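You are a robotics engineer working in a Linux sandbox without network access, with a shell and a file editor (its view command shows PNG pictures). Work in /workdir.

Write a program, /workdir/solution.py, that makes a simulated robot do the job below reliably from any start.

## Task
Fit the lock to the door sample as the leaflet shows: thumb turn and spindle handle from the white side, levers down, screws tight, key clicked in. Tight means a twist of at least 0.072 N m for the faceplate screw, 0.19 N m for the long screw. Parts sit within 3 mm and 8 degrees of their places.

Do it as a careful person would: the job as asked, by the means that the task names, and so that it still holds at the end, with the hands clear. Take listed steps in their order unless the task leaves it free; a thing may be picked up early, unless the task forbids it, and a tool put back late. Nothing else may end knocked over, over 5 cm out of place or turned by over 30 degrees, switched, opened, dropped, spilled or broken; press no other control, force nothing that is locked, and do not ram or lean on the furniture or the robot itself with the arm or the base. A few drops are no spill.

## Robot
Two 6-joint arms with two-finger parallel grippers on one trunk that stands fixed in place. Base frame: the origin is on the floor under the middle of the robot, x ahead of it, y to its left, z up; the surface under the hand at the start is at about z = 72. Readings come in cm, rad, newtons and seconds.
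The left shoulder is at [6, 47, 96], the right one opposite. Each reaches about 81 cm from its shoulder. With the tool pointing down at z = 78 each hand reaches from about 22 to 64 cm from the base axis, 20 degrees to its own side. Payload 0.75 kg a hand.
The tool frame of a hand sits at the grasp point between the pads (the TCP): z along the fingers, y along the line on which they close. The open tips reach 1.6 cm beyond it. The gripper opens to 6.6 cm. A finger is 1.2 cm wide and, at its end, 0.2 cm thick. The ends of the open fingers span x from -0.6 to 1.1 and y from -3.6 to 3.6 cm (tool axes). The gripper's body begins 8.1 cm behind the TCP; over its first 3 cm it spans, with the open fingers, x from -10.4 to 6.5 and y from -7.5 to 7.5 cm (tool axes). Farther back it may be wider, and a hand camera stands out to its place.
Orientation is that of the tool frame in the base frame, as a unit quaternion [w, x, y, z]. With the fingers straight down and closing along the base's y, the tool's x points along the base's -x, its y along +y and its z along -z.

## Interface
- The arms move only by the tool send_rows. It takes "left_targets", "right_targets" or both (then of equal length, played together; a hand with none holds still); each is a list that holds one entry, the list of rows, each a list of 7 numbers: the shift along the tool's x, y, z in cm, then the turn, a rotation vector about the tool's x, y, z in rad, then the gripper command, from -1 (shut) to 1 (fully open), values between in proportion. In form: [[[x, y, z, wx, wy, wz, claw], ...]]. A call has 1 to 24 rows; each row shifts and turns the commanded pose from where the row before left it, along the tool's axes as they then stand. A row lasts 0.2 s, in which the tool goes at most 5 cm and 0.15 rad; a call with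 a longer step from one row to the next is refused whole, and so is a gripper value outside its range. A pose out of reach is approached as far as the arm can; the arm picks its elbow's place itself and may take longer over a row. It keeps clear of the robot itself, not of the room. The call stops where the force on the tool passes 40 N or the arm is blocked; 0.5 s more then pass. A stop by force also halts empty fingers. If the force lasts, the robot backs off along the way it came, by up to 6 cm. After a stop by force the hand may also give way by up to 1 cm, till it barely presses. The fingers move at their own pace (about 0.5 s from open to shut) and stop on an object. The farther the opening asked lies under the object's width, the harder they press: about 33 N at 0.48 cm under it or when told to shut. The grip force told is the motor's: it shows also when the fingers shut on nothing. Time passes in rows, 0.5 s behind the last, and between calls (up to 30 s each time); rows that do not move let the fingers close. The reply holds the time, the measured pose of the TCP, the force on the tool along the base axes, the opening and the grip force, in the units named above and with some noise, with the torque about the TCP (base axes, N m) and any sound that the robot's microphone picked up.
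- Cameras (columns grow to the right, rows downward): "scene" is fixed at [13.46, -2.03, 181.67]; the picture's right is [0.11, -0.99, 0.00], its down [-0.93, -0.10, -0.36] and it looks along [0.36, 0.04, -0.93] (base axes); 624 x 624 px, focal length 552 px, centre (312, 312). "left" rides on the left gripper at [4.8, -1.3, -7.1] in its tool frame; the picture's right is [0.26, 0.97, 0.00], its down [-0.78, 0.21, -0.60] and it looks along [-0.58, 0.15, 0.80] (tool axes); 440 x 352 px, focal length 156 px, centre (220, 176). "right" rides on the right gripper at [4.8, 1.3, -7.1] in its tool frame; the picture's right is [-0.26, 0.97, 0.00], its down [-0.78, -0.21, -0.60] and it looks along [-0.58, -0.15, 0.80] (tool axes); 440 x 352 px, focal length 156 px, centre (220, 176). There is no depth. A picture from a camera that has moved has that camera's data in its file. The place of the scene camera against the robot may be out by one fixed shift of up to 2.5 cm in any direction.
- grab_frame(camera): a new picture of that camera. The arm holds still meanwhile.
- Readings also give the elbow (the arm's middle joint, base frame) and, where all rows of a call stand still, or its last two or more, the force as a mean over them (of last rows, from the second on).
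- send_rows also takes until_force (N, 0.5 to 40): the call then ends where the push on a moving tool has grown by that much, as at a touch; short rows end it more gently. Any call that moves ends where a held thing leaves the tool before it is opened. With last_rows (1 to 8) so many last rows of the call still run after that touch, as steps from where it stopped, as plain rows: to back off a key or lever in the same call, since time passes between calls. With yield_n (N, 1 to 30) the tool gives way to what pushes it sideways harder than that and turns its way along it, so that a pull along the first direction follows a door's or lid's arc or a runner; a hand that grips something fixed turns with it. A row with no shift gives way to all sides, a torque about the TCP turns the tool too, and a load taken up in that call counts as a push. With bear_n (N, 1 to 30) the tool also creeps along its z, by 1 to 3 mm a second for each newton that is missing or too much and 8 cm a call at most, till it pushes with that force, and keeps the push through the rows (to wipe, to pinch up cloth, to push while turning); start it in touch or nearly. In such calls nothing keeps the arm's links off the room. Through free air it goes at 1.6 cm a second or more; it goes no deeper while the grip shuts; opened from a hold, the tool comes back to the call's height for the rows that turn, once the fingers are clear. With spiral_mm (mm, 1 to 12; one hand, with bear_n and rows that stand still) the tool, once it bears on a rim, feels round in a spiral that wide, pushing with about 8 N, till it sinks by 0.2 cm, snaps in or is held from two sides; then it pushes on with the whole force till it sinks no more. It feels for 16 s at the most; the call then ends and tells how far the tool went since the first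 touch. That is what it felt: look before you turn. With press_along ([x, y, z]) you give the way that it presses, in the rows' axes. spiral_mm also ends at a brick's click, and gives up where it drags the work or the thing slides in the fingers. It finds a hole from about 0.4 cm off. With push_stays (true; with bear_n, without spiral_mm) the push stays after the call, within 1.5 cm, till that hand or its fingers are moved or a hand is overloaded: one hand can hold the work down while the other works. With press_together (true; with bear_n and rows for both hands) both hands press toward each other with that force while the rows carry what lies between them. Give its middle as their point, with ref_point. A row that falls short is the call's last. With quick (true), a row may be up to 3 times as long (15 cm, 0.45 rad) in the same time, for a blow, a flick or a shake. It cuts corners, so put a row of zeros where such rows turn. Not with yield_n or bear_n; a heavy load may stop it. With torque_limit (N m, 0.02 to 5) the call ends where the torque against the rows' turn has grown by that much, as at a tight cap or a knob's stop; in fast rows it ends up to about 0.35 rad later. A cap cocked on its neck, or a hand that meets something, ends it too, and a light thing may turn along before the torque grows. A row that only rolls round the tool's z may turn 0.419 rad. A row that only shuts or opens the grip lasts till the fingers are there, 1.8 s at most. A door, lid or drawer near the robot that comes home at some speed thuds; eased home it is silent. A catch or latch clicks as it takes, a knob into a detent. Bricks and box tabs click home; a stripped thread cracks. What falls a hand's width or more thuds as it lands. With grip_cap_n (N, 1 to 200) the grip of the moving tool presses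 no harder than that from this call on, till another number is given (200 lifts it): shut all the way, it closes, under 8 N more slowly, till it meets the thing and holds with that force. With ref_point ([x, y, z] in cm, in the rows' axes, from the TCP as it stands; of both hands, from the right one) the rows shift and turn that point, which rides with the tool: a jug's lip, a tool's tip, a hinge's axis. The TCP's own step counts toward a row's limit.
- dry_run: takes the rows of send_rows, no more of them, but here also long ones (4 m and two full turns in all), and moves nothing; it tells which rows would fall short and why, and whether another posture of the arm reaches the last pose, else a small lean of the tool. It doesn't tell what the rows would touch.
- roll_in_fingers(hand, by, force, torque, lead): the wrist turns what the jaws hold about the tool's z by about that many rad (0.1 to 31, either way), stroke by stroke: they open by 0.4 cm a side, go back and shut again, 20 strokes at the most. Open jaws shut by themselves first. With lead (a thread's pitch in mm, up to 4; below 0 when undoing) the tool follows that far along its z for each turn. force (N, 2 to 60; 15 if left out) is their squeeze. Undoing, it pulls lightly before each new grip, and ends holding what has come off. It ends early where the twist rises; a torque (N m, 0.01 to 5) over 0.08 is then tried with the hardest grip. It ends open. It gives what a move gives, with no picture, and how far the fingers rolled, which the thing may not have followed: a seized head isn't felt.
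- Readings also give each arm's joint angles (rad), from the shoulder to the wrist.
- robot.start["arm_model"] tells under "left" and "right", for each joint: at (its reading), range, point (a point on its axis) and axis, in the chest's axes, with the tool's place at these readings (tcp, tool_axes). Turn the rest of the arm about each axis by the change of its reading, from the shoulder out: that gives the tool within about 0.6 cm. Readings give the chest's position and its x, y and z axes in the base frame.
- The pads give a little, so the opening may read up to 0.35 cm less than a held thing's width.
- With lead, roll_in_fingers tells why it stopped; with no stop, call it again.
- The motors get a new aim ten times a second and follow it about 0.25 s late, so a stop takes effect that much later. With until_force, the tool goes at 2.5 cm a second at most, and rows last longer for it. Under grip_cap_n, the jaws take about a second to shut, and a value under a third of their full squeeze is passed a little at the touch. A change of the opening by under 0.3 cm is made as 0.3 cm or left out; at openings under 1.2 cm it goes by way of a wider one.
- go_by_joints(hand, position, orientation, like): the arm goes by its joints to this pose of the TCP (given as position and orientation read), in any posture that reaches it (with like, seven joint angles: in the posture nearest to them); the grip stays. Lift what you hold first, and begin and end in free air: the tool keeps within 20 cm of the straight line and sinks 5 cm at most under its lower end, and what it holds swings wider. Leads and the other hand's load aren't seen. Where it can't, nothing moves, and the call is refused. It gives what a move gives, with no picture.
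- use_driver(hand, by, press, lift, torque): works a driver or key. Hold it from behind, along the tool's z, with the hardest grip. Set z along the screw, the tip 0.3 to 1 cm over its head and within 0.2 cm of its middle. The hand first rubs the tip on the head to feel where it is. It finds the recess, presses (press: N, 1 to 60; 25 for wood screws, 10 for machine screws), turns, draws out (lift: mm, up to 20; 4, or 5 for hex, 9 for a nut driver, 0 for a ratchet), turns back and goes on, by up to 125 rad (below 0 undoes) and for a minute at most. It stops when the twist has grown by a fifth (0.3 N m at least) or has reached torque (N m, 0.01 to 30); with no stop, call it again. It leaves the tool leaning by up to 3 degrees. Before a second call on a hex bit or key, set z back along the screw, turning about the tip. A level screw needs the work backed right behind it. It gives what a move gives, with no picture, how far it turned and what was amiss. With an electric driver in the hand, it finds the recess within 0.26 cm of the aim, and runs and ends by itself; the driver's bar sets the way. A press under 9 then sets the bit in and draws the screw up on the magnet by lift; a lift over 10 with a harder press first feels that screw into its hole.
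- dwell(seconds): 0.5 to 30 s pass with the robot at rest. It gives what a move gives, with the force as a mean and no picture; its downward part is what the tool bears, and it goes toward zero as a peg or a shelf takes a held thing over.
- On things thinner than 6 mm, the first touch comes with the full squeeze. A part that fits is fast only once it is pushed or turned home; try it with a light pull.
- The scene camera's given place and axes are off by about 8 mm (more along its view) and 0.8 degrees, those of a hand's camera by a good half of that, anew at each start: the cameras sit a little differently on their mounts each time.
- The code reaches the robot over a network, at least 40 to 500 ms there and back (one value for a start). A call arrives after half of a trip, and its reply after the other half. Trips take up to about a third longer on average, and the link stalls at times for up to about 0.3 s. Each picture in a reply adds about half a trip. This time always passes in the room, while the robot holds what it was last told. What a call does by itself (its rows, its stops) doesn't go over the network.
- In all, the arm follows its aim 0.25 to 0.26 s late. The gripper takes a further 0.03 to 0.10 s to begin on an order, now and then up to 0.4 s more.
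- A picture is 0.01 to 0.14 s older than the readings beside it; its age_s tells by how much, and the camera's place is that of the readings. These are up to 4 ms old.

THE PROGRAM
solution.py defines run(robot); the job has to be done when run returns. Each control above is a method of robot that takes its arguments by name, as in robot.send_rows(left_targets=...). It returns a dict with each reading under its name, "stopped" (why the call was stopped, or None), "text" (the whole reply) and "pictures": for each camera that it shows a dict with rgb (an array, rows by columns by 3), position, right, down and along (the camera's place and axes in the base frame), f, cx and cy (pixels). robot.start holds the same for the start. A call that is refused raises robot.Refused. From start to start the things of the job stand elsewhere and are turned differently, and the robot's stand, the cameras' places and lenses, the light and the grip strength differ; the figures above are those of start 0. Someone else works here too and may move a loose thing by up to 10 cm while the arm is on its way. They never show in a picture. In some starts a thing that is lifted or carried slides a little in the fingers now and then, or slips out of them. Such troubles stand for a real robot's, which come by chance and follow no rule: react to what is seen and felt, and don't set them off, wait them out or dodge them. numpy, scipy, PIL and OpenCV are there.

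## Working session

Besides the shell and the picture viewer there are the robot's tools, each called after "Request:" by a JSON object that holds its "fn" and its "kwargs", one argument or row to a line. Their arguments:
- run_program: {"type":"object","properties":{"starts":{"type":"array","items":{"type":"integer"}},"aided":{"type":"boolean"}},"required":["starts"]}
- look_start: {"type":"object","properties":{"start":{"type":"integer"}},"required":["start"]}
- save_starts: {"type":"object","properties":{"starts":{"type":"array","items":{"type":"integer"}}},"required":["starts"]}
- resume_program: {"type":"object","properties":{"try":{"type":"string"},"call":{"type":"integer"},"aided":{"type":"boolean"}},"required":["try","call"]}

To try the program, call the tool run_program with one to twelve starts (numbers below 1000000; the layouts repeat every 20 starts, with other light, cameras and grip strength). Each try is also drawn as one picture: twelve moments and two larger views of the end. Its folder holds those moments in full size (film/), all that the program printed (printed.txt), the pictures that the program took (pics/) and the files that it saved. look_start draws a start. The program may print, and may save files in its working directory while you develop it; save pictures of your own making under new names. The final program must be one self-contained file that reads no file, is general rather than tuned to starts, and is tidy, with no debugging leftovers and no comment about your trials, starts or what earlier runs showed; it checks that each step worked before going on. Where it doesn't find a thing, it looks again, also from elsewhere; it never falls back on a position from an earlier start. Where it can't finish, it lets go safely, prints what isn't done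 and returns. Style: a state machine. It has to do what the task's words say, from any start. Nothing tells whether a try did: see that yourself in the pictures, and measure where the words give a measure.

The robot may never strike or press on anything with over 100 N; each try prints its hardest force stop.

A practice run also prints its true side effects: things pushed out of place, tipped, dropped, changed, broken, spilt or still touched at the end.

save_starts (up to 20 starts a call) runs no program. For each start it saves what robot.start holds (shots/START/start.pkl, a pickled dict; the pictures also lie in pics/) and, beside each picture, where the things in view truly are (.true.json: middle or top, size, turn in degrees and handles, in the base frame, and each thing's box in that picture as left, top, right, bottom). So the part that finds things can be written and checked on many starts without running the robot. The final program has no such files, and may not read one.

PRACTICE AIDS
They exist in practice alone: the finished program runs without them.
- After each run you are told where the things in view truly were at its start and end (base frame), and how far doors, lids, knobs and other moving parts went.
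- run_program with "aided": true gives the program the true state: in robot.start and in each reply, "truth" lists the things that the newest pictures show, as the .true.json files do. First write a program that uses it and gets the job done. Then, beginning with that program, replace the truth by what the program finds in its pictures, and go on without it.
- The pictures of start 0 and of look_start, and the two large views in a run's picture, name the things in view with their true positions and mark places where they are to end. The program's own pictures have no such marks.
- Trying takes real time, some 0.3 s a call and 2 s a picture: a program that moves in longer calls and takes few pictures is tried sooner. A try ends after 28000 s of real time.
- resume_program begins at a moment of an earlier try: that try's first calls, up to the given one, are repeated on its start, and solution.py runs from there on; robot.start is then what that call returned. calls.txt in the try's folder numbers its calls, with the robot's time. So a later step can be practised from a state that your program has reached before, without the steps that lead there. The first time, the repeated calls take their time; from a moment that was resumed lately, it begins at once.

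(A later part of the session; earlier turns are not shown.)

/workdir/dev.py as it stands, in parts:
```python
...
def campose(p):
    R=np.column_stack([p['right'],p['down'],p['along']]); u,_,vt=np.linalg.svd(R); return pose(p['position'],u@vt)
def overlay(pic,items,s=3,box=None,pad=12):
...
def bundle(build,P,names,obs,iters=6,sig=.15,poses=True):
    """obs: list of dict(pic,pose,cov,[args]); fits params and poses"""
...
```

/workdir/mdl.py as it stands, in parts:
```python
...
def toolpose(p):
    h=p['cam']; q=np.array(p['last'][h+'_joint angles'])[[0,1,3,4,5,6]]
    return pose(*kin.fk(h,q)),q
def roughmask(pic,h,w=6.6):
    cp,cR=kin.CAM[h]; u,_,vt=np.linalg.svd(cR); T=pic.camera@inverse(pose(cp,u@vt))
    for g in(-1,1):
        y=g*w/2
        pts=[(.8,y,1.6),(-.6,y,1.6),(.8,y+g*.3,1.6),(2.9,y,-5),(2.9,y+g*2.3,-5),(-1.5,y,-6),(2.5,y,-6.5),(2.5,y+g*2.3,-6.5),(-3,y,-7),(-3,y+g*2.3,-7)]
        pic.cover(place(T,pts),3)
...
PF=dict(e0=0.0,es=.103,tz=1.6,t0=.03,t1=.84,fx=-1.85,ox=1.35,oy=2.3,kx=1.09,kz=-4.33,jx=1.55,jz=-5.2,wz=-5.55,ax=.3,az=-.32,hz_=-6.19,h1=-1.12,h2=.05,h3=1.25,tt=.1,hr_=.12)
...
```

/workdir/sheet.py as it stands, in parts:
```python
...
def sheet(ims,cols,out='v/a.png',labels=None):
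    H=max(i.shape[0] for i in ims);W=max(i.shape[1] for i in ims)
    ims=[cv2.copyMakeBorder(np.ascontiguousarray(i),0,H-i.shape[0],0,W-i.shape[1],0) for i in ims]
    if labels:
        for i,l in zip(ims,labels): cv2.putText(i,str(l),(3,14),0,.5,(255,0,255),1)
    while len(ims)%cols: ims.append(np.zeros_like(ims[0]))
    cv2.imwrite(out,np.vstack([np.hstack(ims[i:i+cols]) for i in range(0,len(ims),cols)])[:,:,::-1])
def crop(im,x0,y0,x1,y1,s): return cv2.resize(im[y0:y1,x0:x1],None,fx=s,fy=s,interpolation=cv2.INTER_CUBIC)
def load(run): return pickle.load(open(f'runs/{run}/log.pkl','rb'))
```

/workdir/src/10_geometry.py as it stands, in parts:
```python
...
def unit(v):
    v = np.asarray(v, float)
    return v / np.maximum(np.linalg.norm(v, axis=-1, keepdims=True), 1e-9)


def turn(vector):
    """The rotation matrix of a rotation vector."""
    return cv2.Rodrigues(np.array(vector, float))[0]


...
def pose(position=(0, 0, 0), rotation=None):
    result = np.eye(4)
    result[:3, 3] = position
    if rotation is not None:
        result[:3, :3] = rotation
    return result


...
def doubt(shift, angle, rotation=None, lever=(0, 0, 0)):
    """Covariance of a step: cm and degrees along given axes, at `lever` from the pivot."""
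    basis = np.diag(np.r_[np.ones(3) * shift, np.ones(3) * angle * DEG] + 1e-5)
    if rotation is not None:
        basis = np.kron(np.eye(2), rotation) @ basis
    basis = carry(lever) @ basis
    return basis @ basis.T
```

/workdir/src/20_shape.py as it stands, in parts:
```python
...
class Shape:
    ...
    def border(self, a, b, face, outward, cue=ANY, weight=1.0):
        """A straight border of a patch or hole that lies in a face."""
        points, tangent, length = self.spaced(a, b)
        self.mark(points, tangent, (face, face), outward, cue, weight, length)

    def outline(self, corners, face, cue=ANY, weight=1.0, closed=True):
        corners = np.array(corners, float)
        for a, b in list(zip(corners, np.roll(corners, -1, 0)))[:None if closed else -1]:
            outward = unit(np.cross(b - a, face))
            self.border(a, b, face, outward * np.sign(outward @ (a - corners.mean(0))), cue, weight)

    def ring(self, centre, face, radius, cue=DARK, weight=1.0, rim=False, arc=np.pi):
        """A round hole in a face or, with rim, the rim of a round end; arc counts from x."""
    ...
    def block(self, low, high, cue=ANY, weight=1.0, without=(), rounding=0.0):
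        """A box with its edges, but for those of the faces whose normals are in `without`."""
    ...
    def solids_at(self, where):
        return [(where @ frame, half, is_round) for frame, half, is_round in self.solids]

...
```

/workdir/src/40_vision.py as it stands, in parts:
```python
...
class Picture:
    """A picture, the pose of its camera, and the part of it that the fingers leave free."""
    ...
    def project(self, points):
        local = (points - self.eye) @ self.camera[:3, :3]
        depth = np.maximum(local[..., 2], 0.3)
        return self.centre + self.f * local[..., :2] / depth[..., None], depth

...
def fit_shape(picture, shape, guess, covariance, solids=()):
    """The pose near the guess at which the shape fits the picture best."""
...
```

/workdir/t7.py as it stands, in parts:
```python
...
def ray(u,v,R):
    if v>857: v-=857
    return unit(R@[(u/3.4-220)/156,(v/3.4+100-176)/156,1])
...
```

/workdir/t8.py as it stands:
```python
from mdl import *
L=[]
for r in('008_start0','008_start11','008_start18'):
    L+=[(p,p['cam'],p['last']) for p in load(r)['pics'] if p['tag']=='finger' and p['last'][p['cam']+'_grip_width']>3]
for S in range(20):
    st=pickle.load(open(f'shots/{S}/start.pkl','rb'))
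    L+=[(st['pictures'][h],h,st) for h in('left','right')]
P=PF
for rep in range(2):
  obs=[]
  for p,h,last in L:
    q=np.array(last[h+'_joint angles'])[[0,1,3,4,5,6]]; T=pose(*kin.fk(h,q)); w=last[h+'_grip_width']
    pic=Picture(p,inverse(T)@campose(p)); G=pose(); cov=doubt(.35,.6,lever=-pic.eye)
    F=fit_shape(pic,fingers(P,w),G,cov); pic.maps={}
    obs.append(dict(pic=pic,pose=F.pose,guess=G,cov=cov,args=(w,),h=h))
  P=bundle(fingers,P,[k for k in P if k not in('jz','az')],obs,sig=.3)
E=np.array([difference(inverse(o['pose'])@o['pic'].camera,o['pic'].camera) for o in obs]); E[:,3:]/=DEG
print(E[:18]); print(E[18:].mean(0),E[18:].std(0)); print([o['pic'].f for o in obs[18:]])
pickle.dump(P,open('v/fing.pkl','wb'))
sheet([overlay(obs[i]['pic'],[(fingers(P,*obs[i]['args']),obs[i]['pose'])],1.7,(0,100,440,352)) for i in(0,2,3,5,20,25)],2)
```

View /workdir/v/a.png

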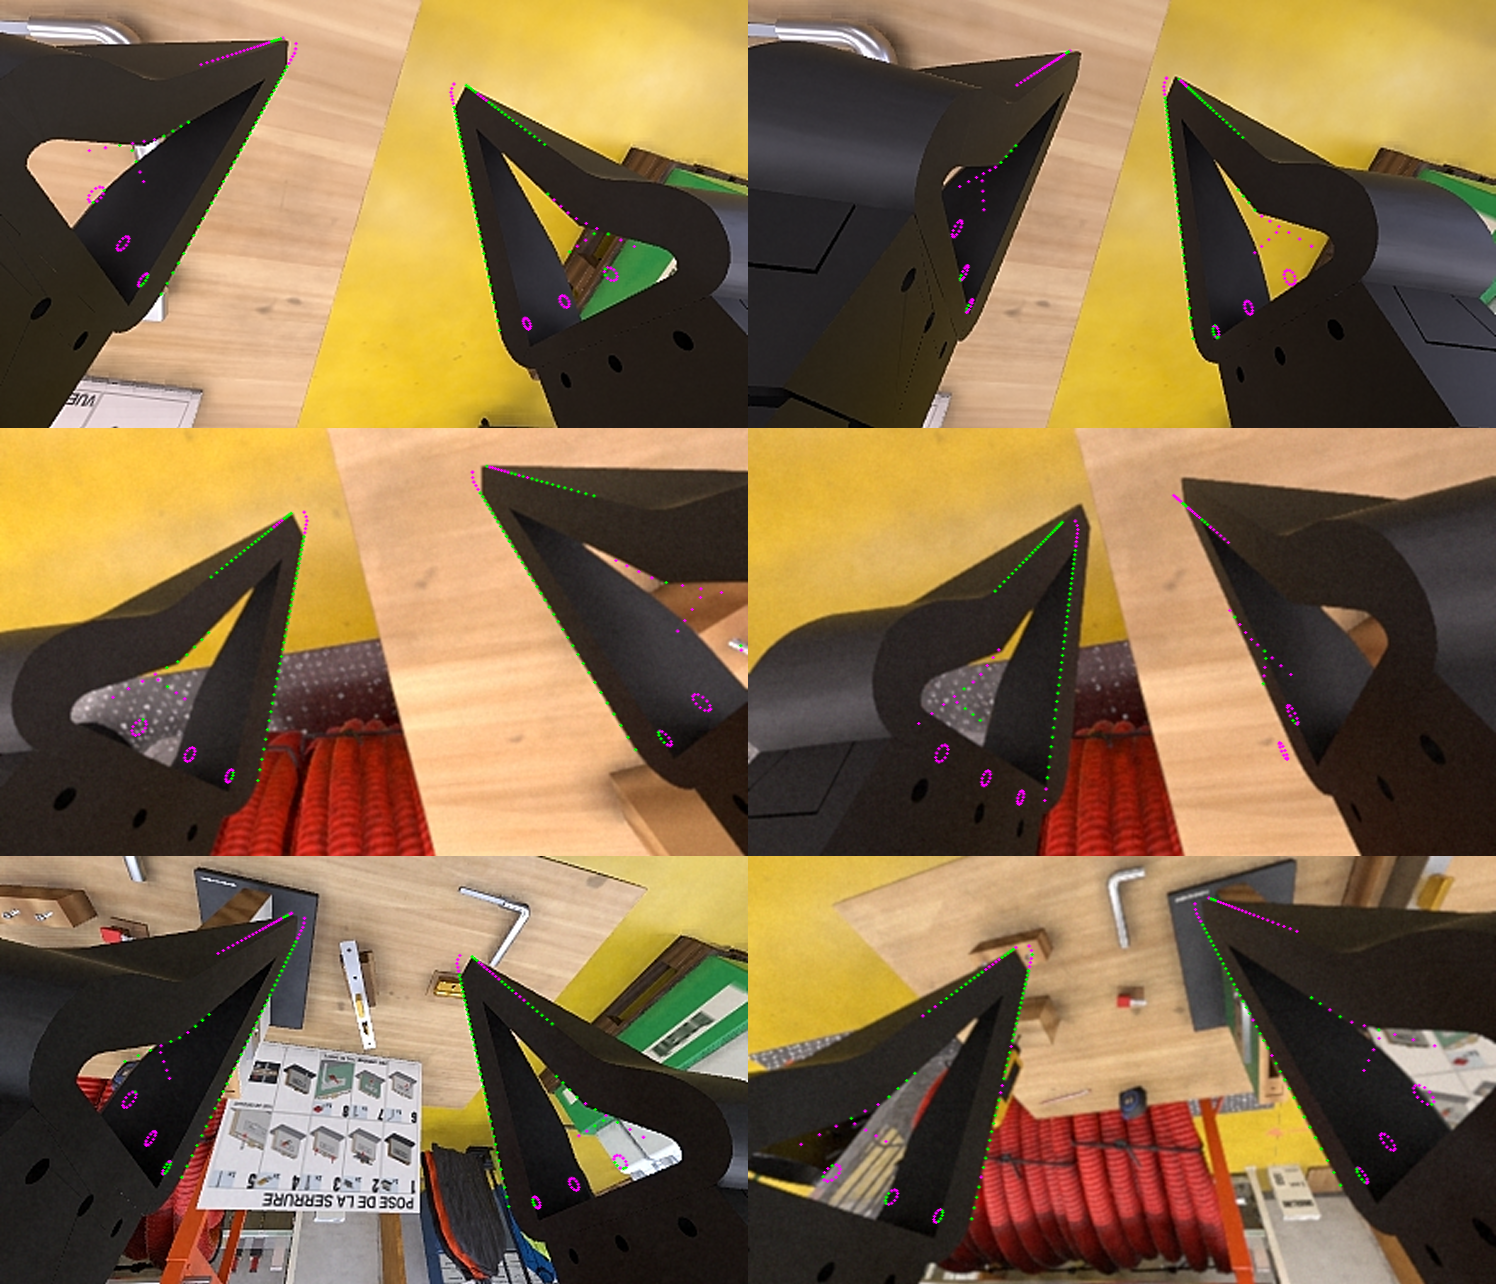

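```bash
cd /workdir && cat >> t7.py <<'EOF'
print('inclined')
def oninc(u,v,g,w=6.6):
    d=ray(u,v,R); n=np.array([0,g,.105]); k=w/2+.105*1.6
    return (c+d*(k-n@c)/(n@d))[[0,2]].round(2)
for n,(u,v) in dict(tipT=(932,177),tipB=(911,216),a=(1003,670),b=(1020,715),c=(1185,352),d=(1220,358),e=(1320,366),f=(1400,392),g=(1445,440),h=(1461,510),i=(1450,560),w0=(1005,308),knee=(1161,451),j=(1320,494),k=(1350,515),l=(1345,552),m=(1160,640),n=(1112,857),n0=(1078,760)).items(): print(n,oninc(u,v,1))
for n,(u,v) in dict(a=(325,585),knee=(292,290),j=(110,277),l=(58,340),m=(146,457),n=(98,857),n0=(226,664)).items(): print('near',n,oninc(u,v,-1))
lines=[(-3.3,(574,82),(120,92)),(3.3,(932,176),(1245,330)),(-1,(706,972),(440,1016)),(1,(817,1003),(1110,1172))]
def r2(x):
    out=[]
    for y,a,b in lines:
        n=unit(np.cross(ray(*a,R),ray(*b,R))); g=np.sign(y)
        out+=[n@(np.array([x[0],y+g*x[1],1.6])-c),n@(np.array([x[2],y+g*x[3],-3])-c)]
    return out
s=least_squares(r2,[1,0,1,2]); print(s.x,s.fun)
EOF
python3 t7.py | sed -n '/inclined/,$p'
```

```text
inclined
tipT [0.86 1.53]
tipB [-0.04  1.54]
a [-2.52 -5.12]
b [-2.52 -5.56]
c [ 1.96 -3.8 ]
d [ 2.15 -4.04]
e [ 2.64 -4.55]
f [ 2.84 -4.96]
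g [ 2.78 -5.29]
h [ 2.51 -5.62]
i [ 2.24 -5.81]
w0 [ 0.55 -1.71]
knee [ 1.1  -4.32]
j [ 1.93 -5.21]
k [ 1.98 -5.39]
l [ 1.77 -5.56]
m [-0.12 -5.53]
n [-1.97 -6.73]
n0 [-1.87 -6.06]
near a [-2.63 -4.98]
near knee [ 1.09 -4.32]
near j [ 1.97 -5.25]
near l [ 1.8  -5.56]
near m [ 0.72 -5.55]
near n [-2.13 -6.97]
near n0 [-1.89 -5.89]
[0.8   0.289 1.862 2.043] [-0.017  0.019 -0.002  0.014  0.002 -0.008 -0.013 -0.003]
```

```bash
cd /workdir && python3 - <<'EOF'
s=open('mdl.py').read()
i=s.index('PF=dict')
s=s[:i]+'''PF=dict(e0=0.0,es=.105,tz=1.55,t0=-.04,t1=.84,fx=-2.55,ox=1.86,oy=2.04,kx=1.1,kz=-4.32,jx=1.95,wz=-5.55,ax=.55,hz_=-6.19,h1=-1.12,h2=.05,h3=1.25,tt=.29,hr_=.1)
def fingers(P,w):
    globals().update(P); s=Shape(); s.STEP=.1
    for g in(-1,1):
        def on(x,z): return np.array([x,g*(w/2+e0+es*(1.6-z)),z])
        n=unit([0,-g,-es]); 
        s.border(on(t0,tz),on(t1,tz),n,Z,DARK,2)
        s.border(on(t0,tz),on(fx,-5.0),n,-X,DARK)
        a=np.array([t1,g*(w/2+tt),tz]); b=np.array([ox,g*(w/2+oy),-3])
        s.border(a,a+(b-a)*.8,X,g*Y,DARK)
        s.border(on(kx,kz),on(jx,-5.22),n,-X,DARK)
        s.border(on(.8,wz),on(1.7,wz),n,Z,DARK)
        s.border(on(ax,-1.71)*.3+on(kx,kz)*.7,on(kx,kz),n,-X,DARK)
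        for x in(h1,h2,h3): s.ring(on(x,hz_),n,hr_,DARK,.5)
    return s
'''
open('mdl.py','w').write(s)
EOF
sed -i "s/>3\]/>4.5]/; s/E\[:18\]/E[:12]/; s/E\[18:\]/E[12:]/g; s/; print(\[o\['pic'\].f.*//; s/(0,2,3,5,20,25)/(0,1,3,5,14,19)/" t8.py; python3 t8.py
```

```text
e0=-0.011(0.016) es=0.105(0.001) tz=1.610(0.056) t0=-0.093(0.047) t1=0.815(0.048) fx=-2.545(0.054) ox=1.786(0.046) oy=2.280(0.049) kx=1.073(0.045) kz=-4.280(0.047) jx=1.969(0.061) wz=-5.517(0.046) ax=0.576(0.048) hz_=-6.145(0.046) h1=-1.193(0.048) h2=0.025(0.046) h3=1.233(0.045) tt=0.384(0.044) hr_=0.102(0.001)
support [0.94 0.93 0.92 0.92 0.94 0.92 0.9  0.88 0.93 0.91 0.91 0.86 0.92 0.88 0.91 0.85 0.9  0.9  0.88 0.84 0.88 0.87 0.91 0.93 0.89 0.91 0.9  0.92 0.89 0.9  0.81 0.88 0.91
 0.93 0.89 0.89 0.88 0.88 0.88 0.9  0.9  0.89 0.89 0.86 0.94 0.72 0.93 0.85 0.92 0.85 0.92 0.88]
e0=-0.007(0.016) es=0.105(0.001) tz=1.623(0.056) t0=-0.100(0.047) t1=0.807(0.048) fx=-2.557(0.054) ox=1.780(0.046) oy=2.292(0.049) kx=1.066(0.045) kz=-4.271(0.047) jx=1.970(0.061) wz=-5.510(0.046) ax=0.570(0.048) hz_=-6.138(0.046) h1=-1.201(0.048) h2=0.018(0.046) h3=1.226(0.045) tt=0.388(0.044) hr_=0.102(0.001)
support [0.94 0.93 0.92 0.92 0.94 0.92 0.9  0.88 0.93 0.92 0.91 0.87 0.92 0.88 0.91 0.85 0.9  0.89 0.88 0.84 0.88 0.87 0.91 0.93 0.88 0.91 0.9  0.92 0.89 0.9  0.81 0.88 0.91
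 0.92 0.89 0.89 0.88 0.88 0.88 0.9  0.9  0.89 0.89 0.86 0.94 0.72 0.93 0.85 0.92 0.85 0.92 0.88]
[[-0.275  0.278 -0.337  0.418 -0.118 -0.022]
 [-0.272  0.288 -0.295  0.494 -0.021  0.101]
 [-0.428 -0.694  0.107  0.227 -0.26  -0.035]
 [-0.443 -0.69   0.107  0.217 -0.227 -0.107]
 [ 0.11   0.187 -0.067  0.029  0.099  0.799]
 [ 0.108  0.207 -0.064  0.072  0.096  0.882]
 [-0.103 -0.098  0.253 -0.171 -0.056 -0.528]
 [-0.092 -0.118  0.246 -0.149 -0.027 -0.692]
 [ 0.302  0.002  0.312  0.112  0.262  0.006]
 [ 0.304  0.011  0.289  0.112  0.323  0.071]
 [-0.087  0.026  0.337  0.127  0.22   0.061]
 [-0.053  0.089  0.312  0.076  0.245 -0.038]]
[ 0.026 -0.037 -0.032  0.022  0.03   0.041] [0.413 0.319 0.384 0.266 0.287 0.304]
```

View /workdir/v/a.png

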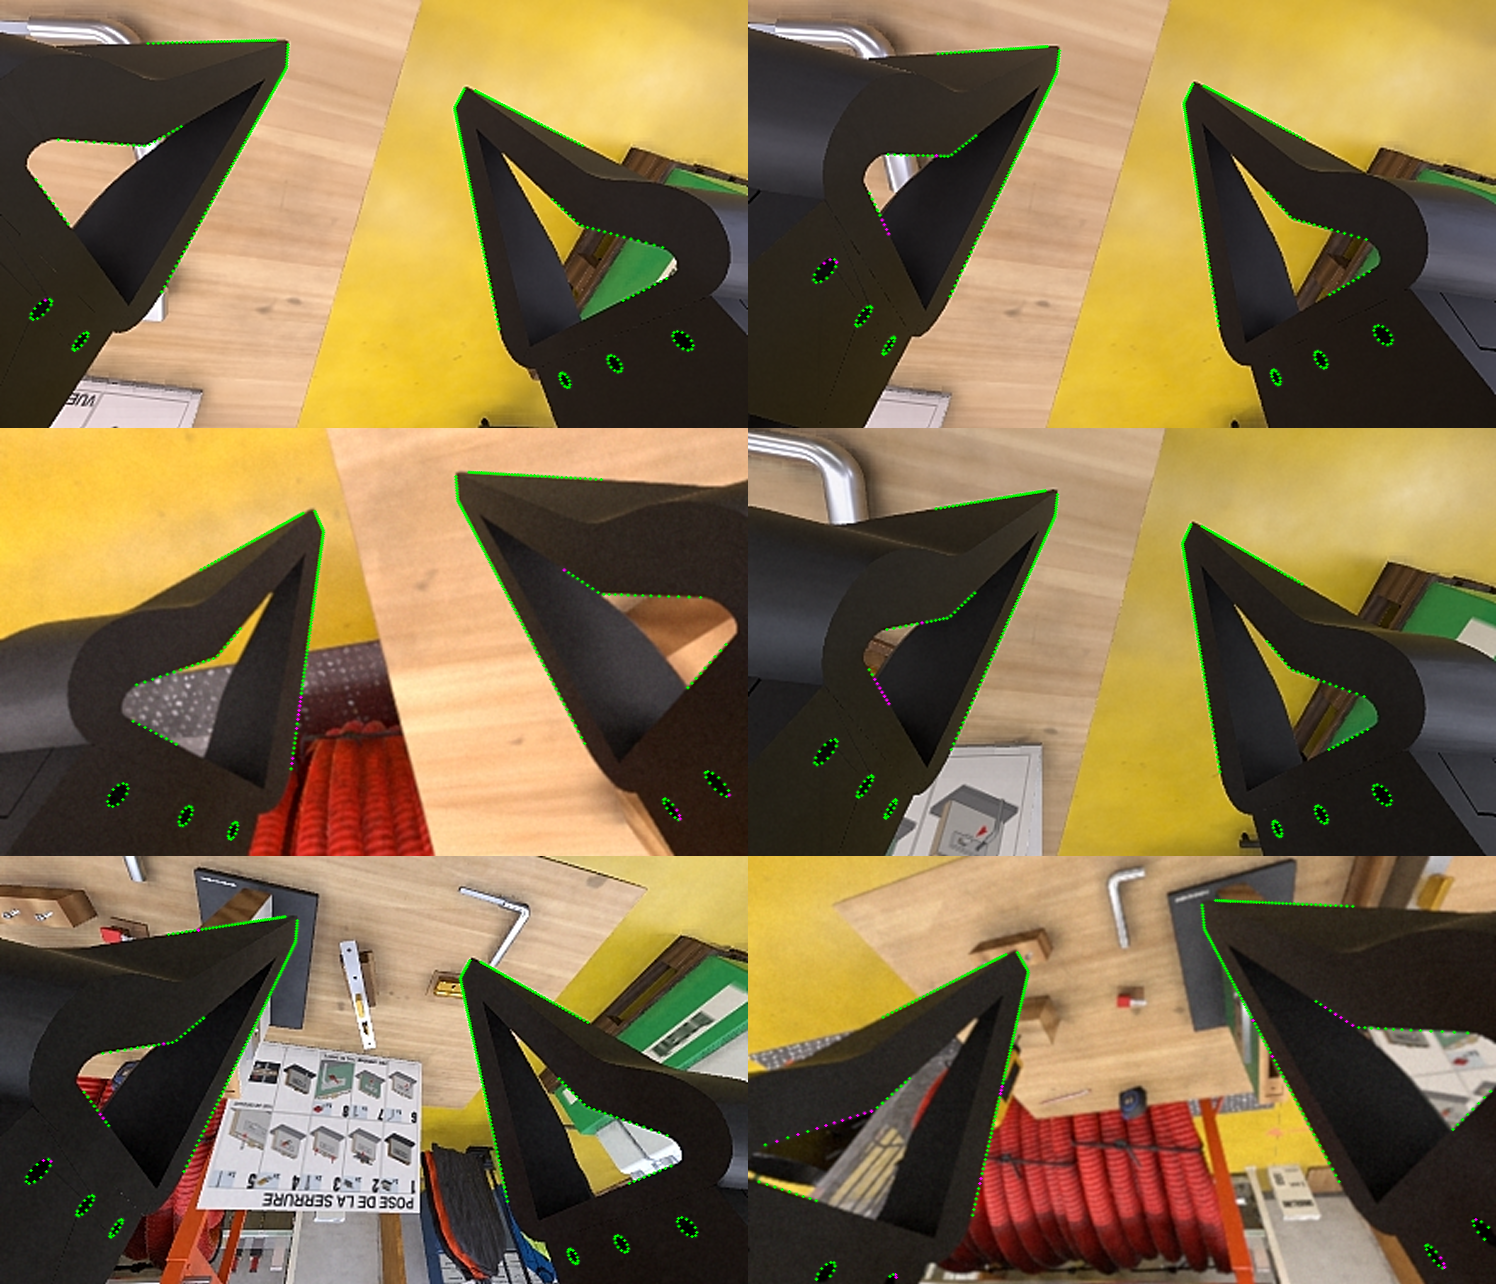

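```bash
cd /workdir && cat >> mdl.py <<'EOF'
PF.update(tz=1.62,t0=-.1,t1=.81,fx=-2.56,ox=1.78,oy=2.29,tt=.39,kx=1.07,kz=-4.27,jx=1.97,wz=-5.51,ax=.57,hz_=-6.14,h1=-1.2,h2=.02,h3=1.23)
RUNS=('008_start0','008_start11','008_start18')
def tagged(tag):
    out=[]
    for r in RUNS:
        Q=load(r)['pics']; out+=[(p,Q[-1]['T'],r) for p in Q if p['tag']==tag]
    return out
def around(p,c,rad,size=480):
    pic=Picture(p,campose(p)); (u,v),d=pic.project(np.array(c,float)); r=int(rad*156/d)
    im=cv2.copyMakeBorder(p['rgb'],200,200,200,200,0); u=int(u)+200; v=int(v)+200
    return cv2.resize(im[v-r:v+r,u-r:u+r],(size,size),interpolation=cv2.INTER_CUBIC)
EOF
python3 -c "
from mdl import *
L=tagged('mortise lock')
sheet([crop(p['rgb'],0,0,440,220,1.7) for p,T,r in L],2,labels=range(20))
"
```

```text
(no output)
```

View /workdir/v/a.png

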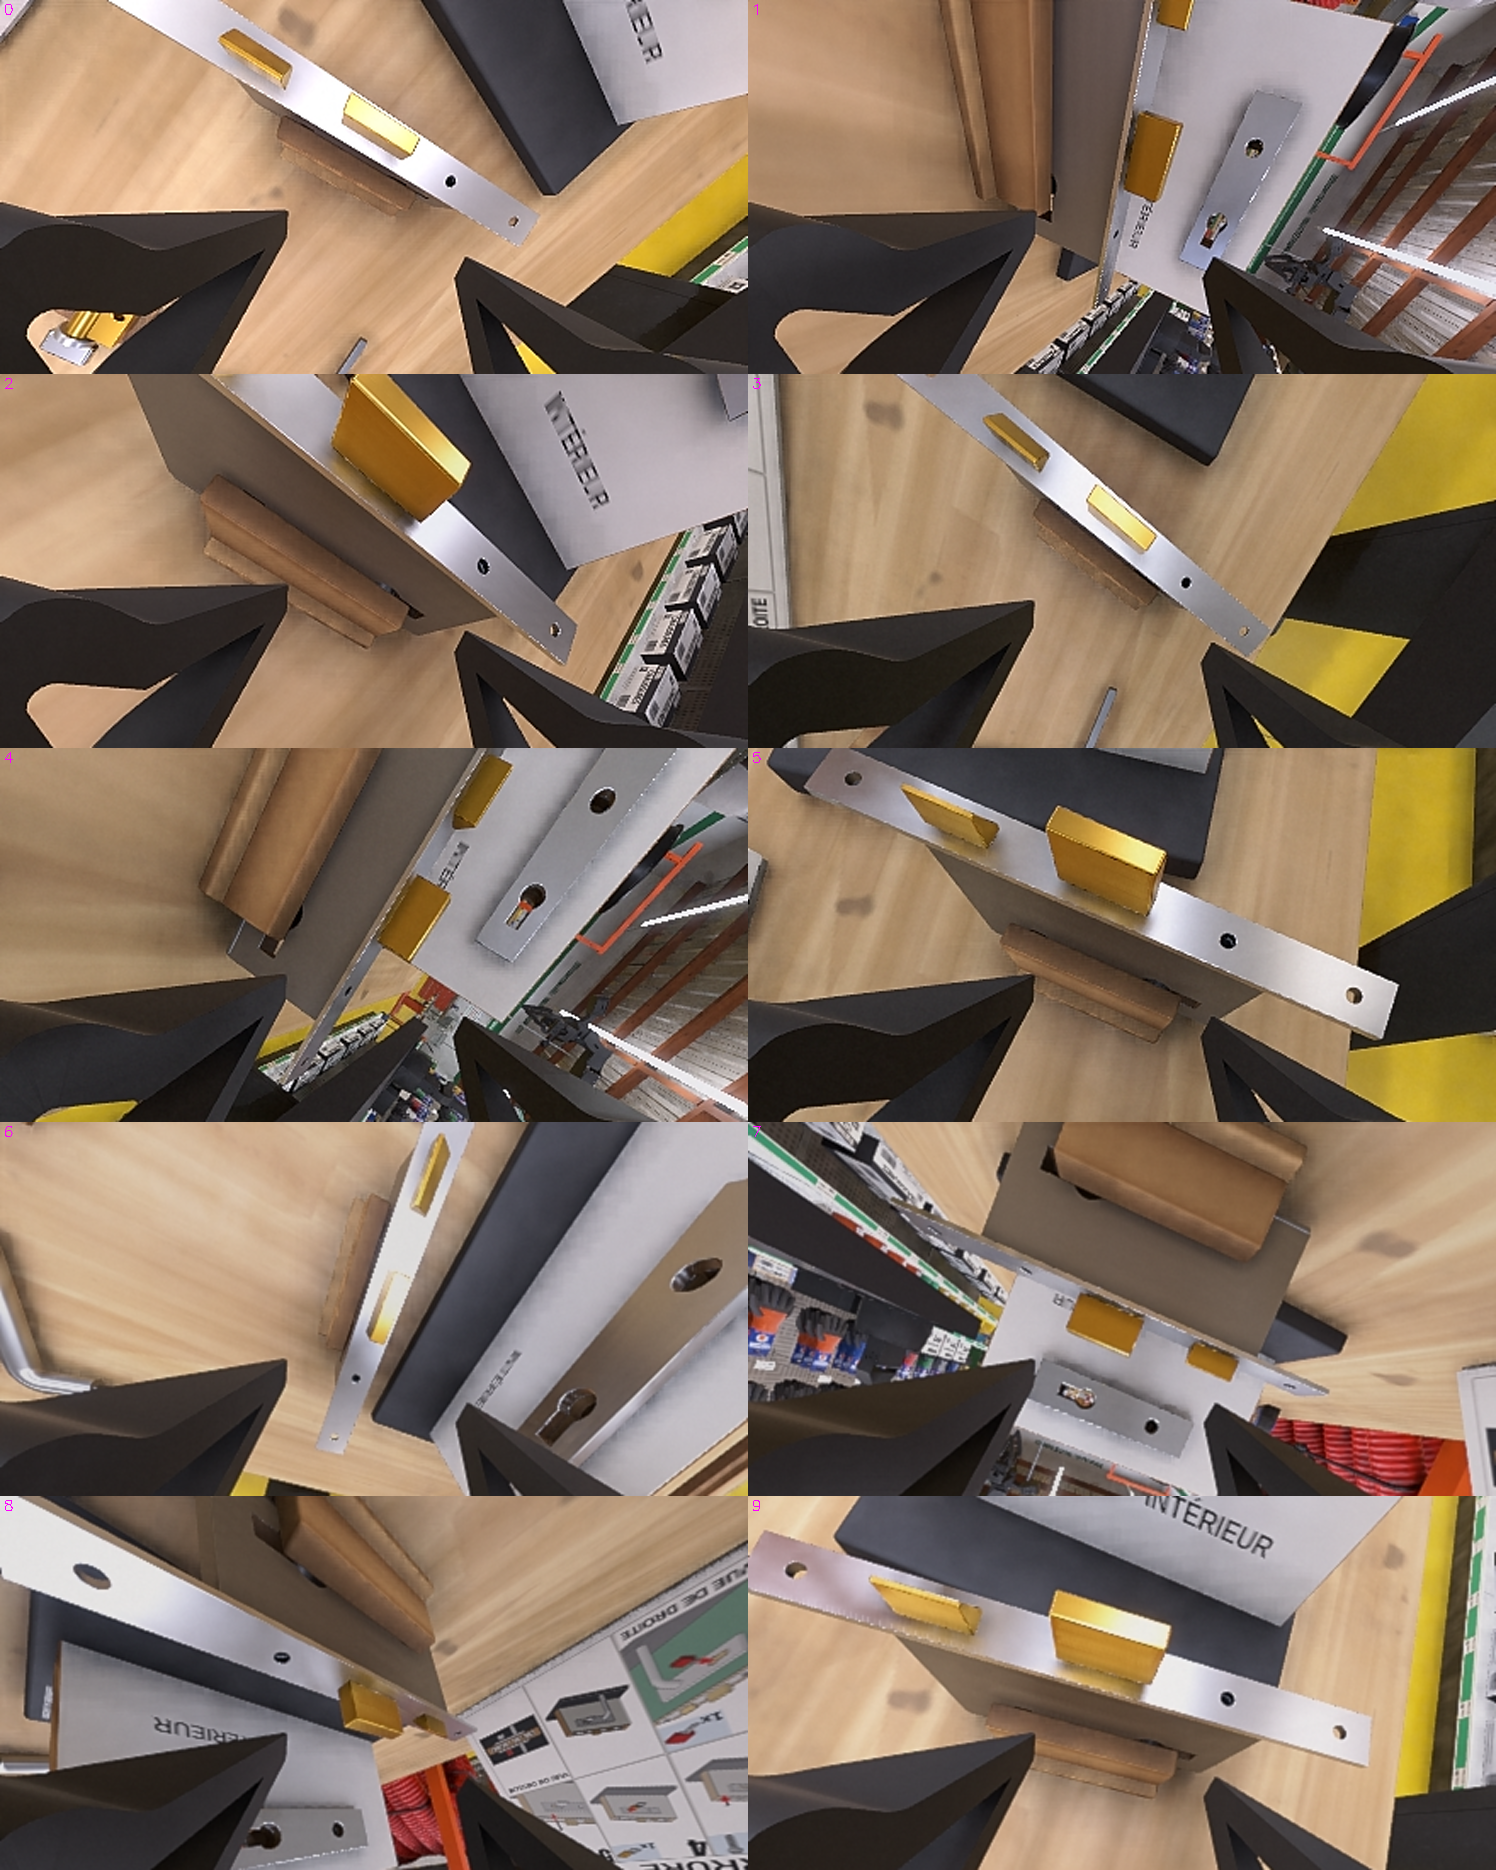

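```bash
cd /workdir && cat >> mdl.py <<'EOF'
def prep(p):
    """picture with finger-calibrated camera"""
    h=p['cam']; T,q=toolpose(p); w=p['last'][h+'_grip_width']
    pic=Picture(p,campose(p)); roughmask(pic,h,w); return pic
PL=dict(lx=11.5,ly=1.1,lt=.3,sh=10.1,sr=.26,hx_=-5.0,hr2=.25,d0=-2.2,d1=1.0,dy=.45,dz=2.0,l0=3.5,l1=6.0,lyy=.45,lz=1.2,c0=-7.5,c1=7.5,cy=.7,cz=7.5)
def lock(P):
    globals().update(P); s=Shape()
    s.block((-lx,-ly,-lt),(lx,ly,0),GREY)
    for x in(-sh,sh): s.ring((x,0,0),Z,sr,ANY,2)
    s.ring((hx_,0,0),Z,hr2,DARK,2)
    s.block((d0,-dy,0),(d1,dy,dz),WARM,2)
    s.border((l0,-lyy,lz),(l1,-lyy,lz),Z,-Y,WARM); s.border((l0,lyy,0),(l1,lyy,0),Z,Y,WARM); s.box((l0,-lyy,0),(l1,0,lz*.8))
    for x,g in((l0,-1),(l1,1)): s.border((x,lyy,0),(x,-lyy,lz),unit(Y+Z),g*X,WARM)
    s.block((c0,-cy,-cz),(c1,cy,-lt),ANY,1,without=[Z])
    return s
def holder():
    s=Shape(); s.box((-5,-3,-8.3),(5,3,-7.5)); s.box((-5,-2,-8.3),(5,2,-4.3)); return s
def runfit(build,P,L,guess,names,extra=lambda T:(),reps=2,cov0=(.8,3),sig=.3,zoom=490,cols=3):
    for rep in range(reps):
        obs=[]; sh_=build(P)
        for p,T,r in L:
            pic=prep(p); G=guess(T); cov=doubt(*cov0,lever=G[:3,3]-pic.eye) if not callable(cov0) else cov0(G,pic)
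            F=fit_shape(pic,sh_,G,cov,extra(G)); pic.maps={}
            obs.append(dict(pic=pic,pose=F.pose,guess=G,cov=cov,solids=extra(F.pose)))
        if names: P=bundle(build,P,names,obs,sig=sig)
    sh_=build(P); sheet([overlay(o['pic'],[(sh_,o['pose'])],zoom) for o in obs],cols,labels=range(40))
    return P,obs
EOF
cat > t9.py <<'EOF'
from mdl import *
g=lambda T:pose(np.r_[T['mortise lock']['centre'][:2],80.3],turn(Z*DEG*((T['mortise lock']['yaw']+180)%180-90)))
P,obs=runfit(lock,PL,tagged('mortise lock'),g,[k for k in PL if k not in('lx',)],lambda G:holder().solids_at(G),cov0=(.7,2))
EOF
python3 t9.py
```

```text
ly=1.100(0.004) lt=0.179(0.009) sh=10.082(0.014) sr=0.294(0.005) hx_=-5.177(0.022) hr2=0.275(0.009) d0=-2.131(0.026) d1=1.223(0.032) dy=0.415(0.004) dz=1.959(0.009) l0=3.469(0.080) l1=6.000(0.072) lyy=0.284(0.012) lz=0.985(0.020) c0=-7.465(0.022) c1=7.464(0.041) cy=0.673(0.023) cz=7.300(0.056)
support [0.82 0.6  0.66 0.83 0.57 0.66 0.7  0.61 0.65 0.62]
ly=1.115(0.004) lt=0.026(0.007) sh=10.091(0.014) sr=0.298(0.005) hx_=-5.189(0.021) hr2=0.279(0.008) d0=-2.146(0.024) d1=1.390(0.025) dy=0.398(0.004) dz=1.966(0.008) l0=3.531(0.074) l1=6.009(0.061) lyy=0.281(0.012) lz=0.989(0.020) c0=-7.507(0.023) c1=7.501(0.040) cy=0.632(0.024) cz=7.233(0.056)
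support [0.87 0.74 0.85 0.85 0.65 0.79 0.72 0.71 0.73 0.75]
```

View /workdir/v/a.png

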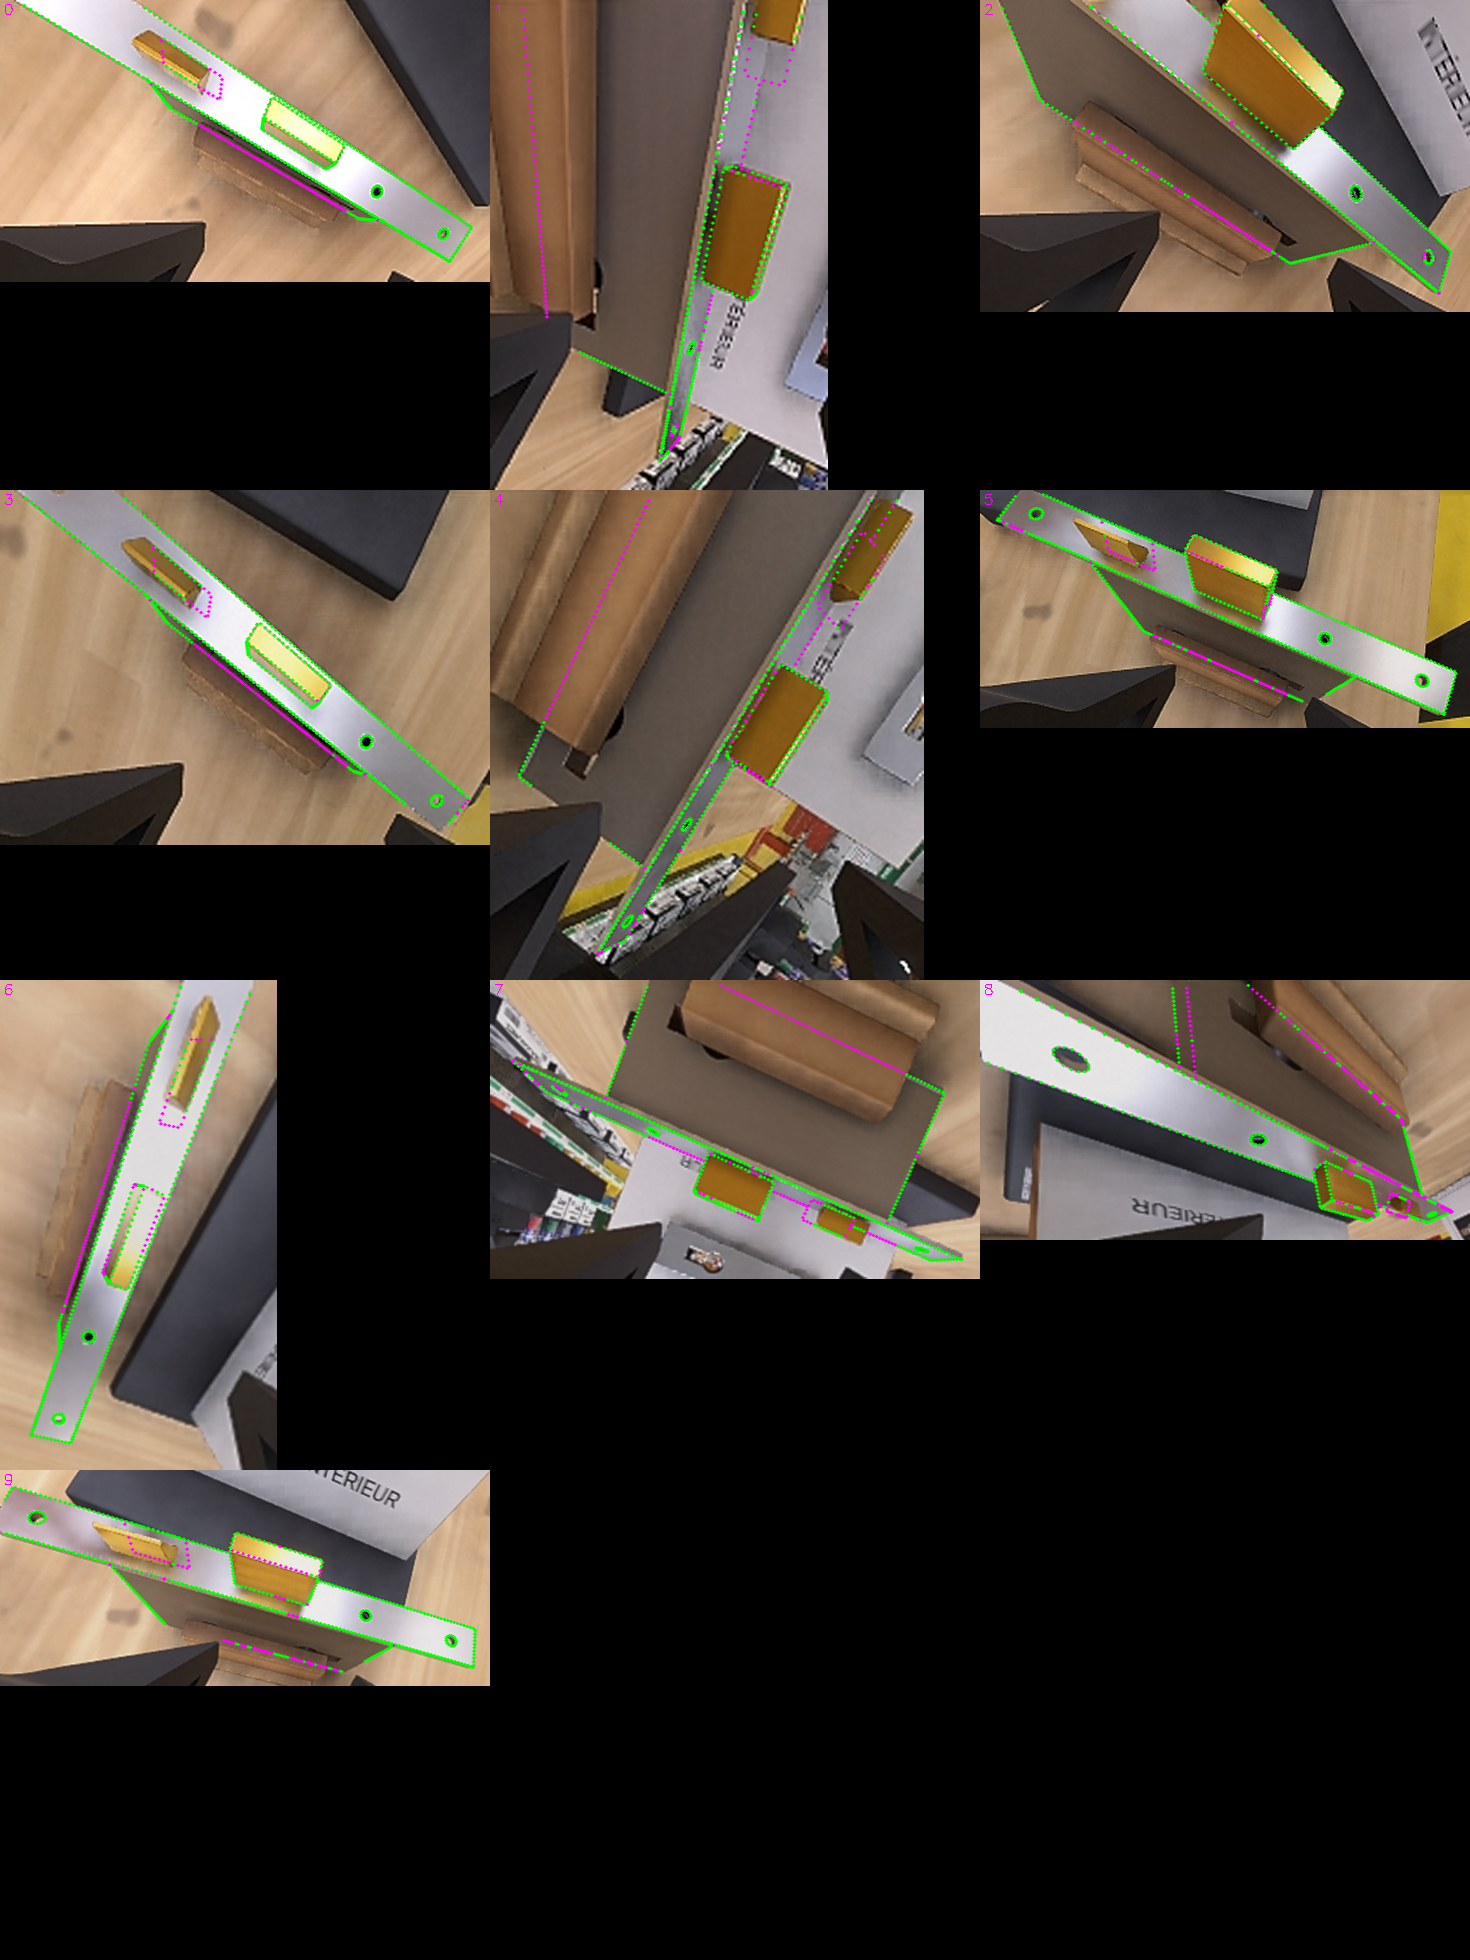

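```bash
cd /workdir && python3 - <<'EOF'
s=open('mdl.py').read()
s=s.replace("s.block((-lx,-ly,-lt),(lx,ly,0),GREY)","s.box((-lx,-ly,-.3),(lx,ly,0)); s.outline([(-lx,-ly,0),(lx,-ly,0),(lx,ly,0),(-lx,ly,0)],Z,ANY)")
s+="PL.update(sr=.3,hx_=-5.19,hr2=.28,d0=-2.15,d1=1.38,dy=.4,dz=1.97,l0=4.4,l1=7.0,lyy=.4,lz=1.0,cy=.68,cz=7.45)\n"
open('mdl.py','w').write(s)
EOF
sed -i "s/('lx',)/('lx','lt')/" t9.py; python3 t9.py; python3 -c "
from mdl import *
L=tagged('lock cylinder')
sheet([around(p,T['lock cylinder']['centre'],6.3,370) for p,T,r in L],4,labels=range(20))
print([(T['lock cylinder'],T['cylinder rest']) for p,T,r in L[::4]])
L=tagged('door key')
sheet([around(p,T['door key']['centre'],4.3,370) for p,T,r in L],4,'v/b.png',labels=range(20))
print([(T['door key'],T['key rest']) for p,T,r in L[::4]])
"
```

```text
ly=1.115(0.004) sh=10.089(0.013) sr=0.300(0.300) hx_=-5.191(0.021) hr2=0.279(0.008) d0=-2.147(0.024) d1=1.388(0.025) dy=0.397(0.004) dz=1.970(0.007) l0=4.336(0.034) l1=7.162(0.037) lyy=0.279(0.010) lz=1.000(0.016) c0=-7.524(0.024) c1=7.541(0.042) cy=0.610(0.026) cz=7.299(0.057)
support [0.89 0.82 0.87 0.87 0.76 0.84 0.76 0.79 0.78 0.81]
ly=1.116(0.004) sh=10.089(0.013) sr=0.297(0.005) hx_=-5.189(0.021) hr2=0.279(0.008) d0=-2.143(0.024) d1=1.390(0.025) dy=0.398(0.004) dz=1.968(0.007) l0=4.309(0.034) l1=7.231(0.037) lyy=0.275(0.010) lz=1.005(0.016) c0=-7.521(0.024) c1=7.534(0.041) cy=0.612(0.026) cz=7.288(0.057)
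support [0.89 0.82 0.87 0.86 0.76 0.84 0.76 0.79 0.78 0.81]
[({'name': 'lock cylinder', 'centre': [58.0, 41.4, 74.5], 'size': [2.5, 4.0, 9.0], 'yaw': -154.0, 'tilt': 90, 'foot_top_z': [73.2, 75.8]}, {'name': 'cylinder rest', 'centre': [58.5, 40.4, 73.0], 'size': [8.0, 6.0, 2.0], 'yaw': -87.0, 'tilt': 0, 'foot_top_z': [72.0, 74.0]}), ({'name': 'lock cylinder', 'centre': [54.2, 43.0, 74.5], 'size': [2.5, 4.0, 9.0], 'yaw': -178.0, 'tilt': 90, 'foot_top_z': [73.2, 75.8]}, {'name': 'cylinder rest', 'centre': [54.2, 42.0, 73.0], 'size': [8.0, 6.0, 2.0], 'yaw': -111.0, 'tilt': 0, 'foot_top_z': [72.0, 74.0]}), ({'name': 'lock cylinder', 'centre': [55.5, 34.9, 74.5], 'size': [2.5, 4.0, 9.0], 'yaw': -111.0, 'tilt': 90, 'foot_top_z': [73.2, 75.8]}, {'name': 'cylinder rest', 'centre': [55.8, 33.9, 73.0], 'size': [8.0, 6.0, 2.0], 'yaw': -98.0, 'tilt': 0, 'foot_top_z': [72.0, 74.0]})]
[({'name': 'door key', 'centre': [68.2, -18.5, 74.4], 'size': [0.8, 2.5, 5.5], 'yaw': -86.0, 'tilt': 90, 'foot_top_z': [74.0, 74.8]}, {'name': 'key rest', 'centre': [68.3, -18.7, 73.0], 'size': [5.0, 4.0, 2.0], 'yaw': -98.0, 'tilt': 0, 'foot_top_z': [72.0, 74.0]}), ({'name': 'door key', 'centre': [67.6, -18.3, 74.4], 'size': [0.8, 2.5, 5.5], 'yaw': -93.0, 'tilt': 90, 'foot_top_z': [74.0, 74.8]}, {'name': 'key rest', 'centre': [67.5, -18.4, 73.0], 'size': [5.0, 4.0, 2.0], 'yaw': -93.0, 'tilt': 0, 'foot_top_z': [72.0, 74.0]}), ({'name': 'door key', 'centre': [58.0, -18.4, 74.4], 'size': [0.8, 2.5, 5.5], 'yaw': -99.0, 'tilt': 90, 'foot_top_z': [74.0, 74.8]}, {'name': 'key rest', 'centre': [58.0, -18.5, 73.0], 'size': [5.0, 4.0, 2.0], 'yaw': -99.0, 'tilt': 0, 'foot_top_z': [72.0, 74.0]})]
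```

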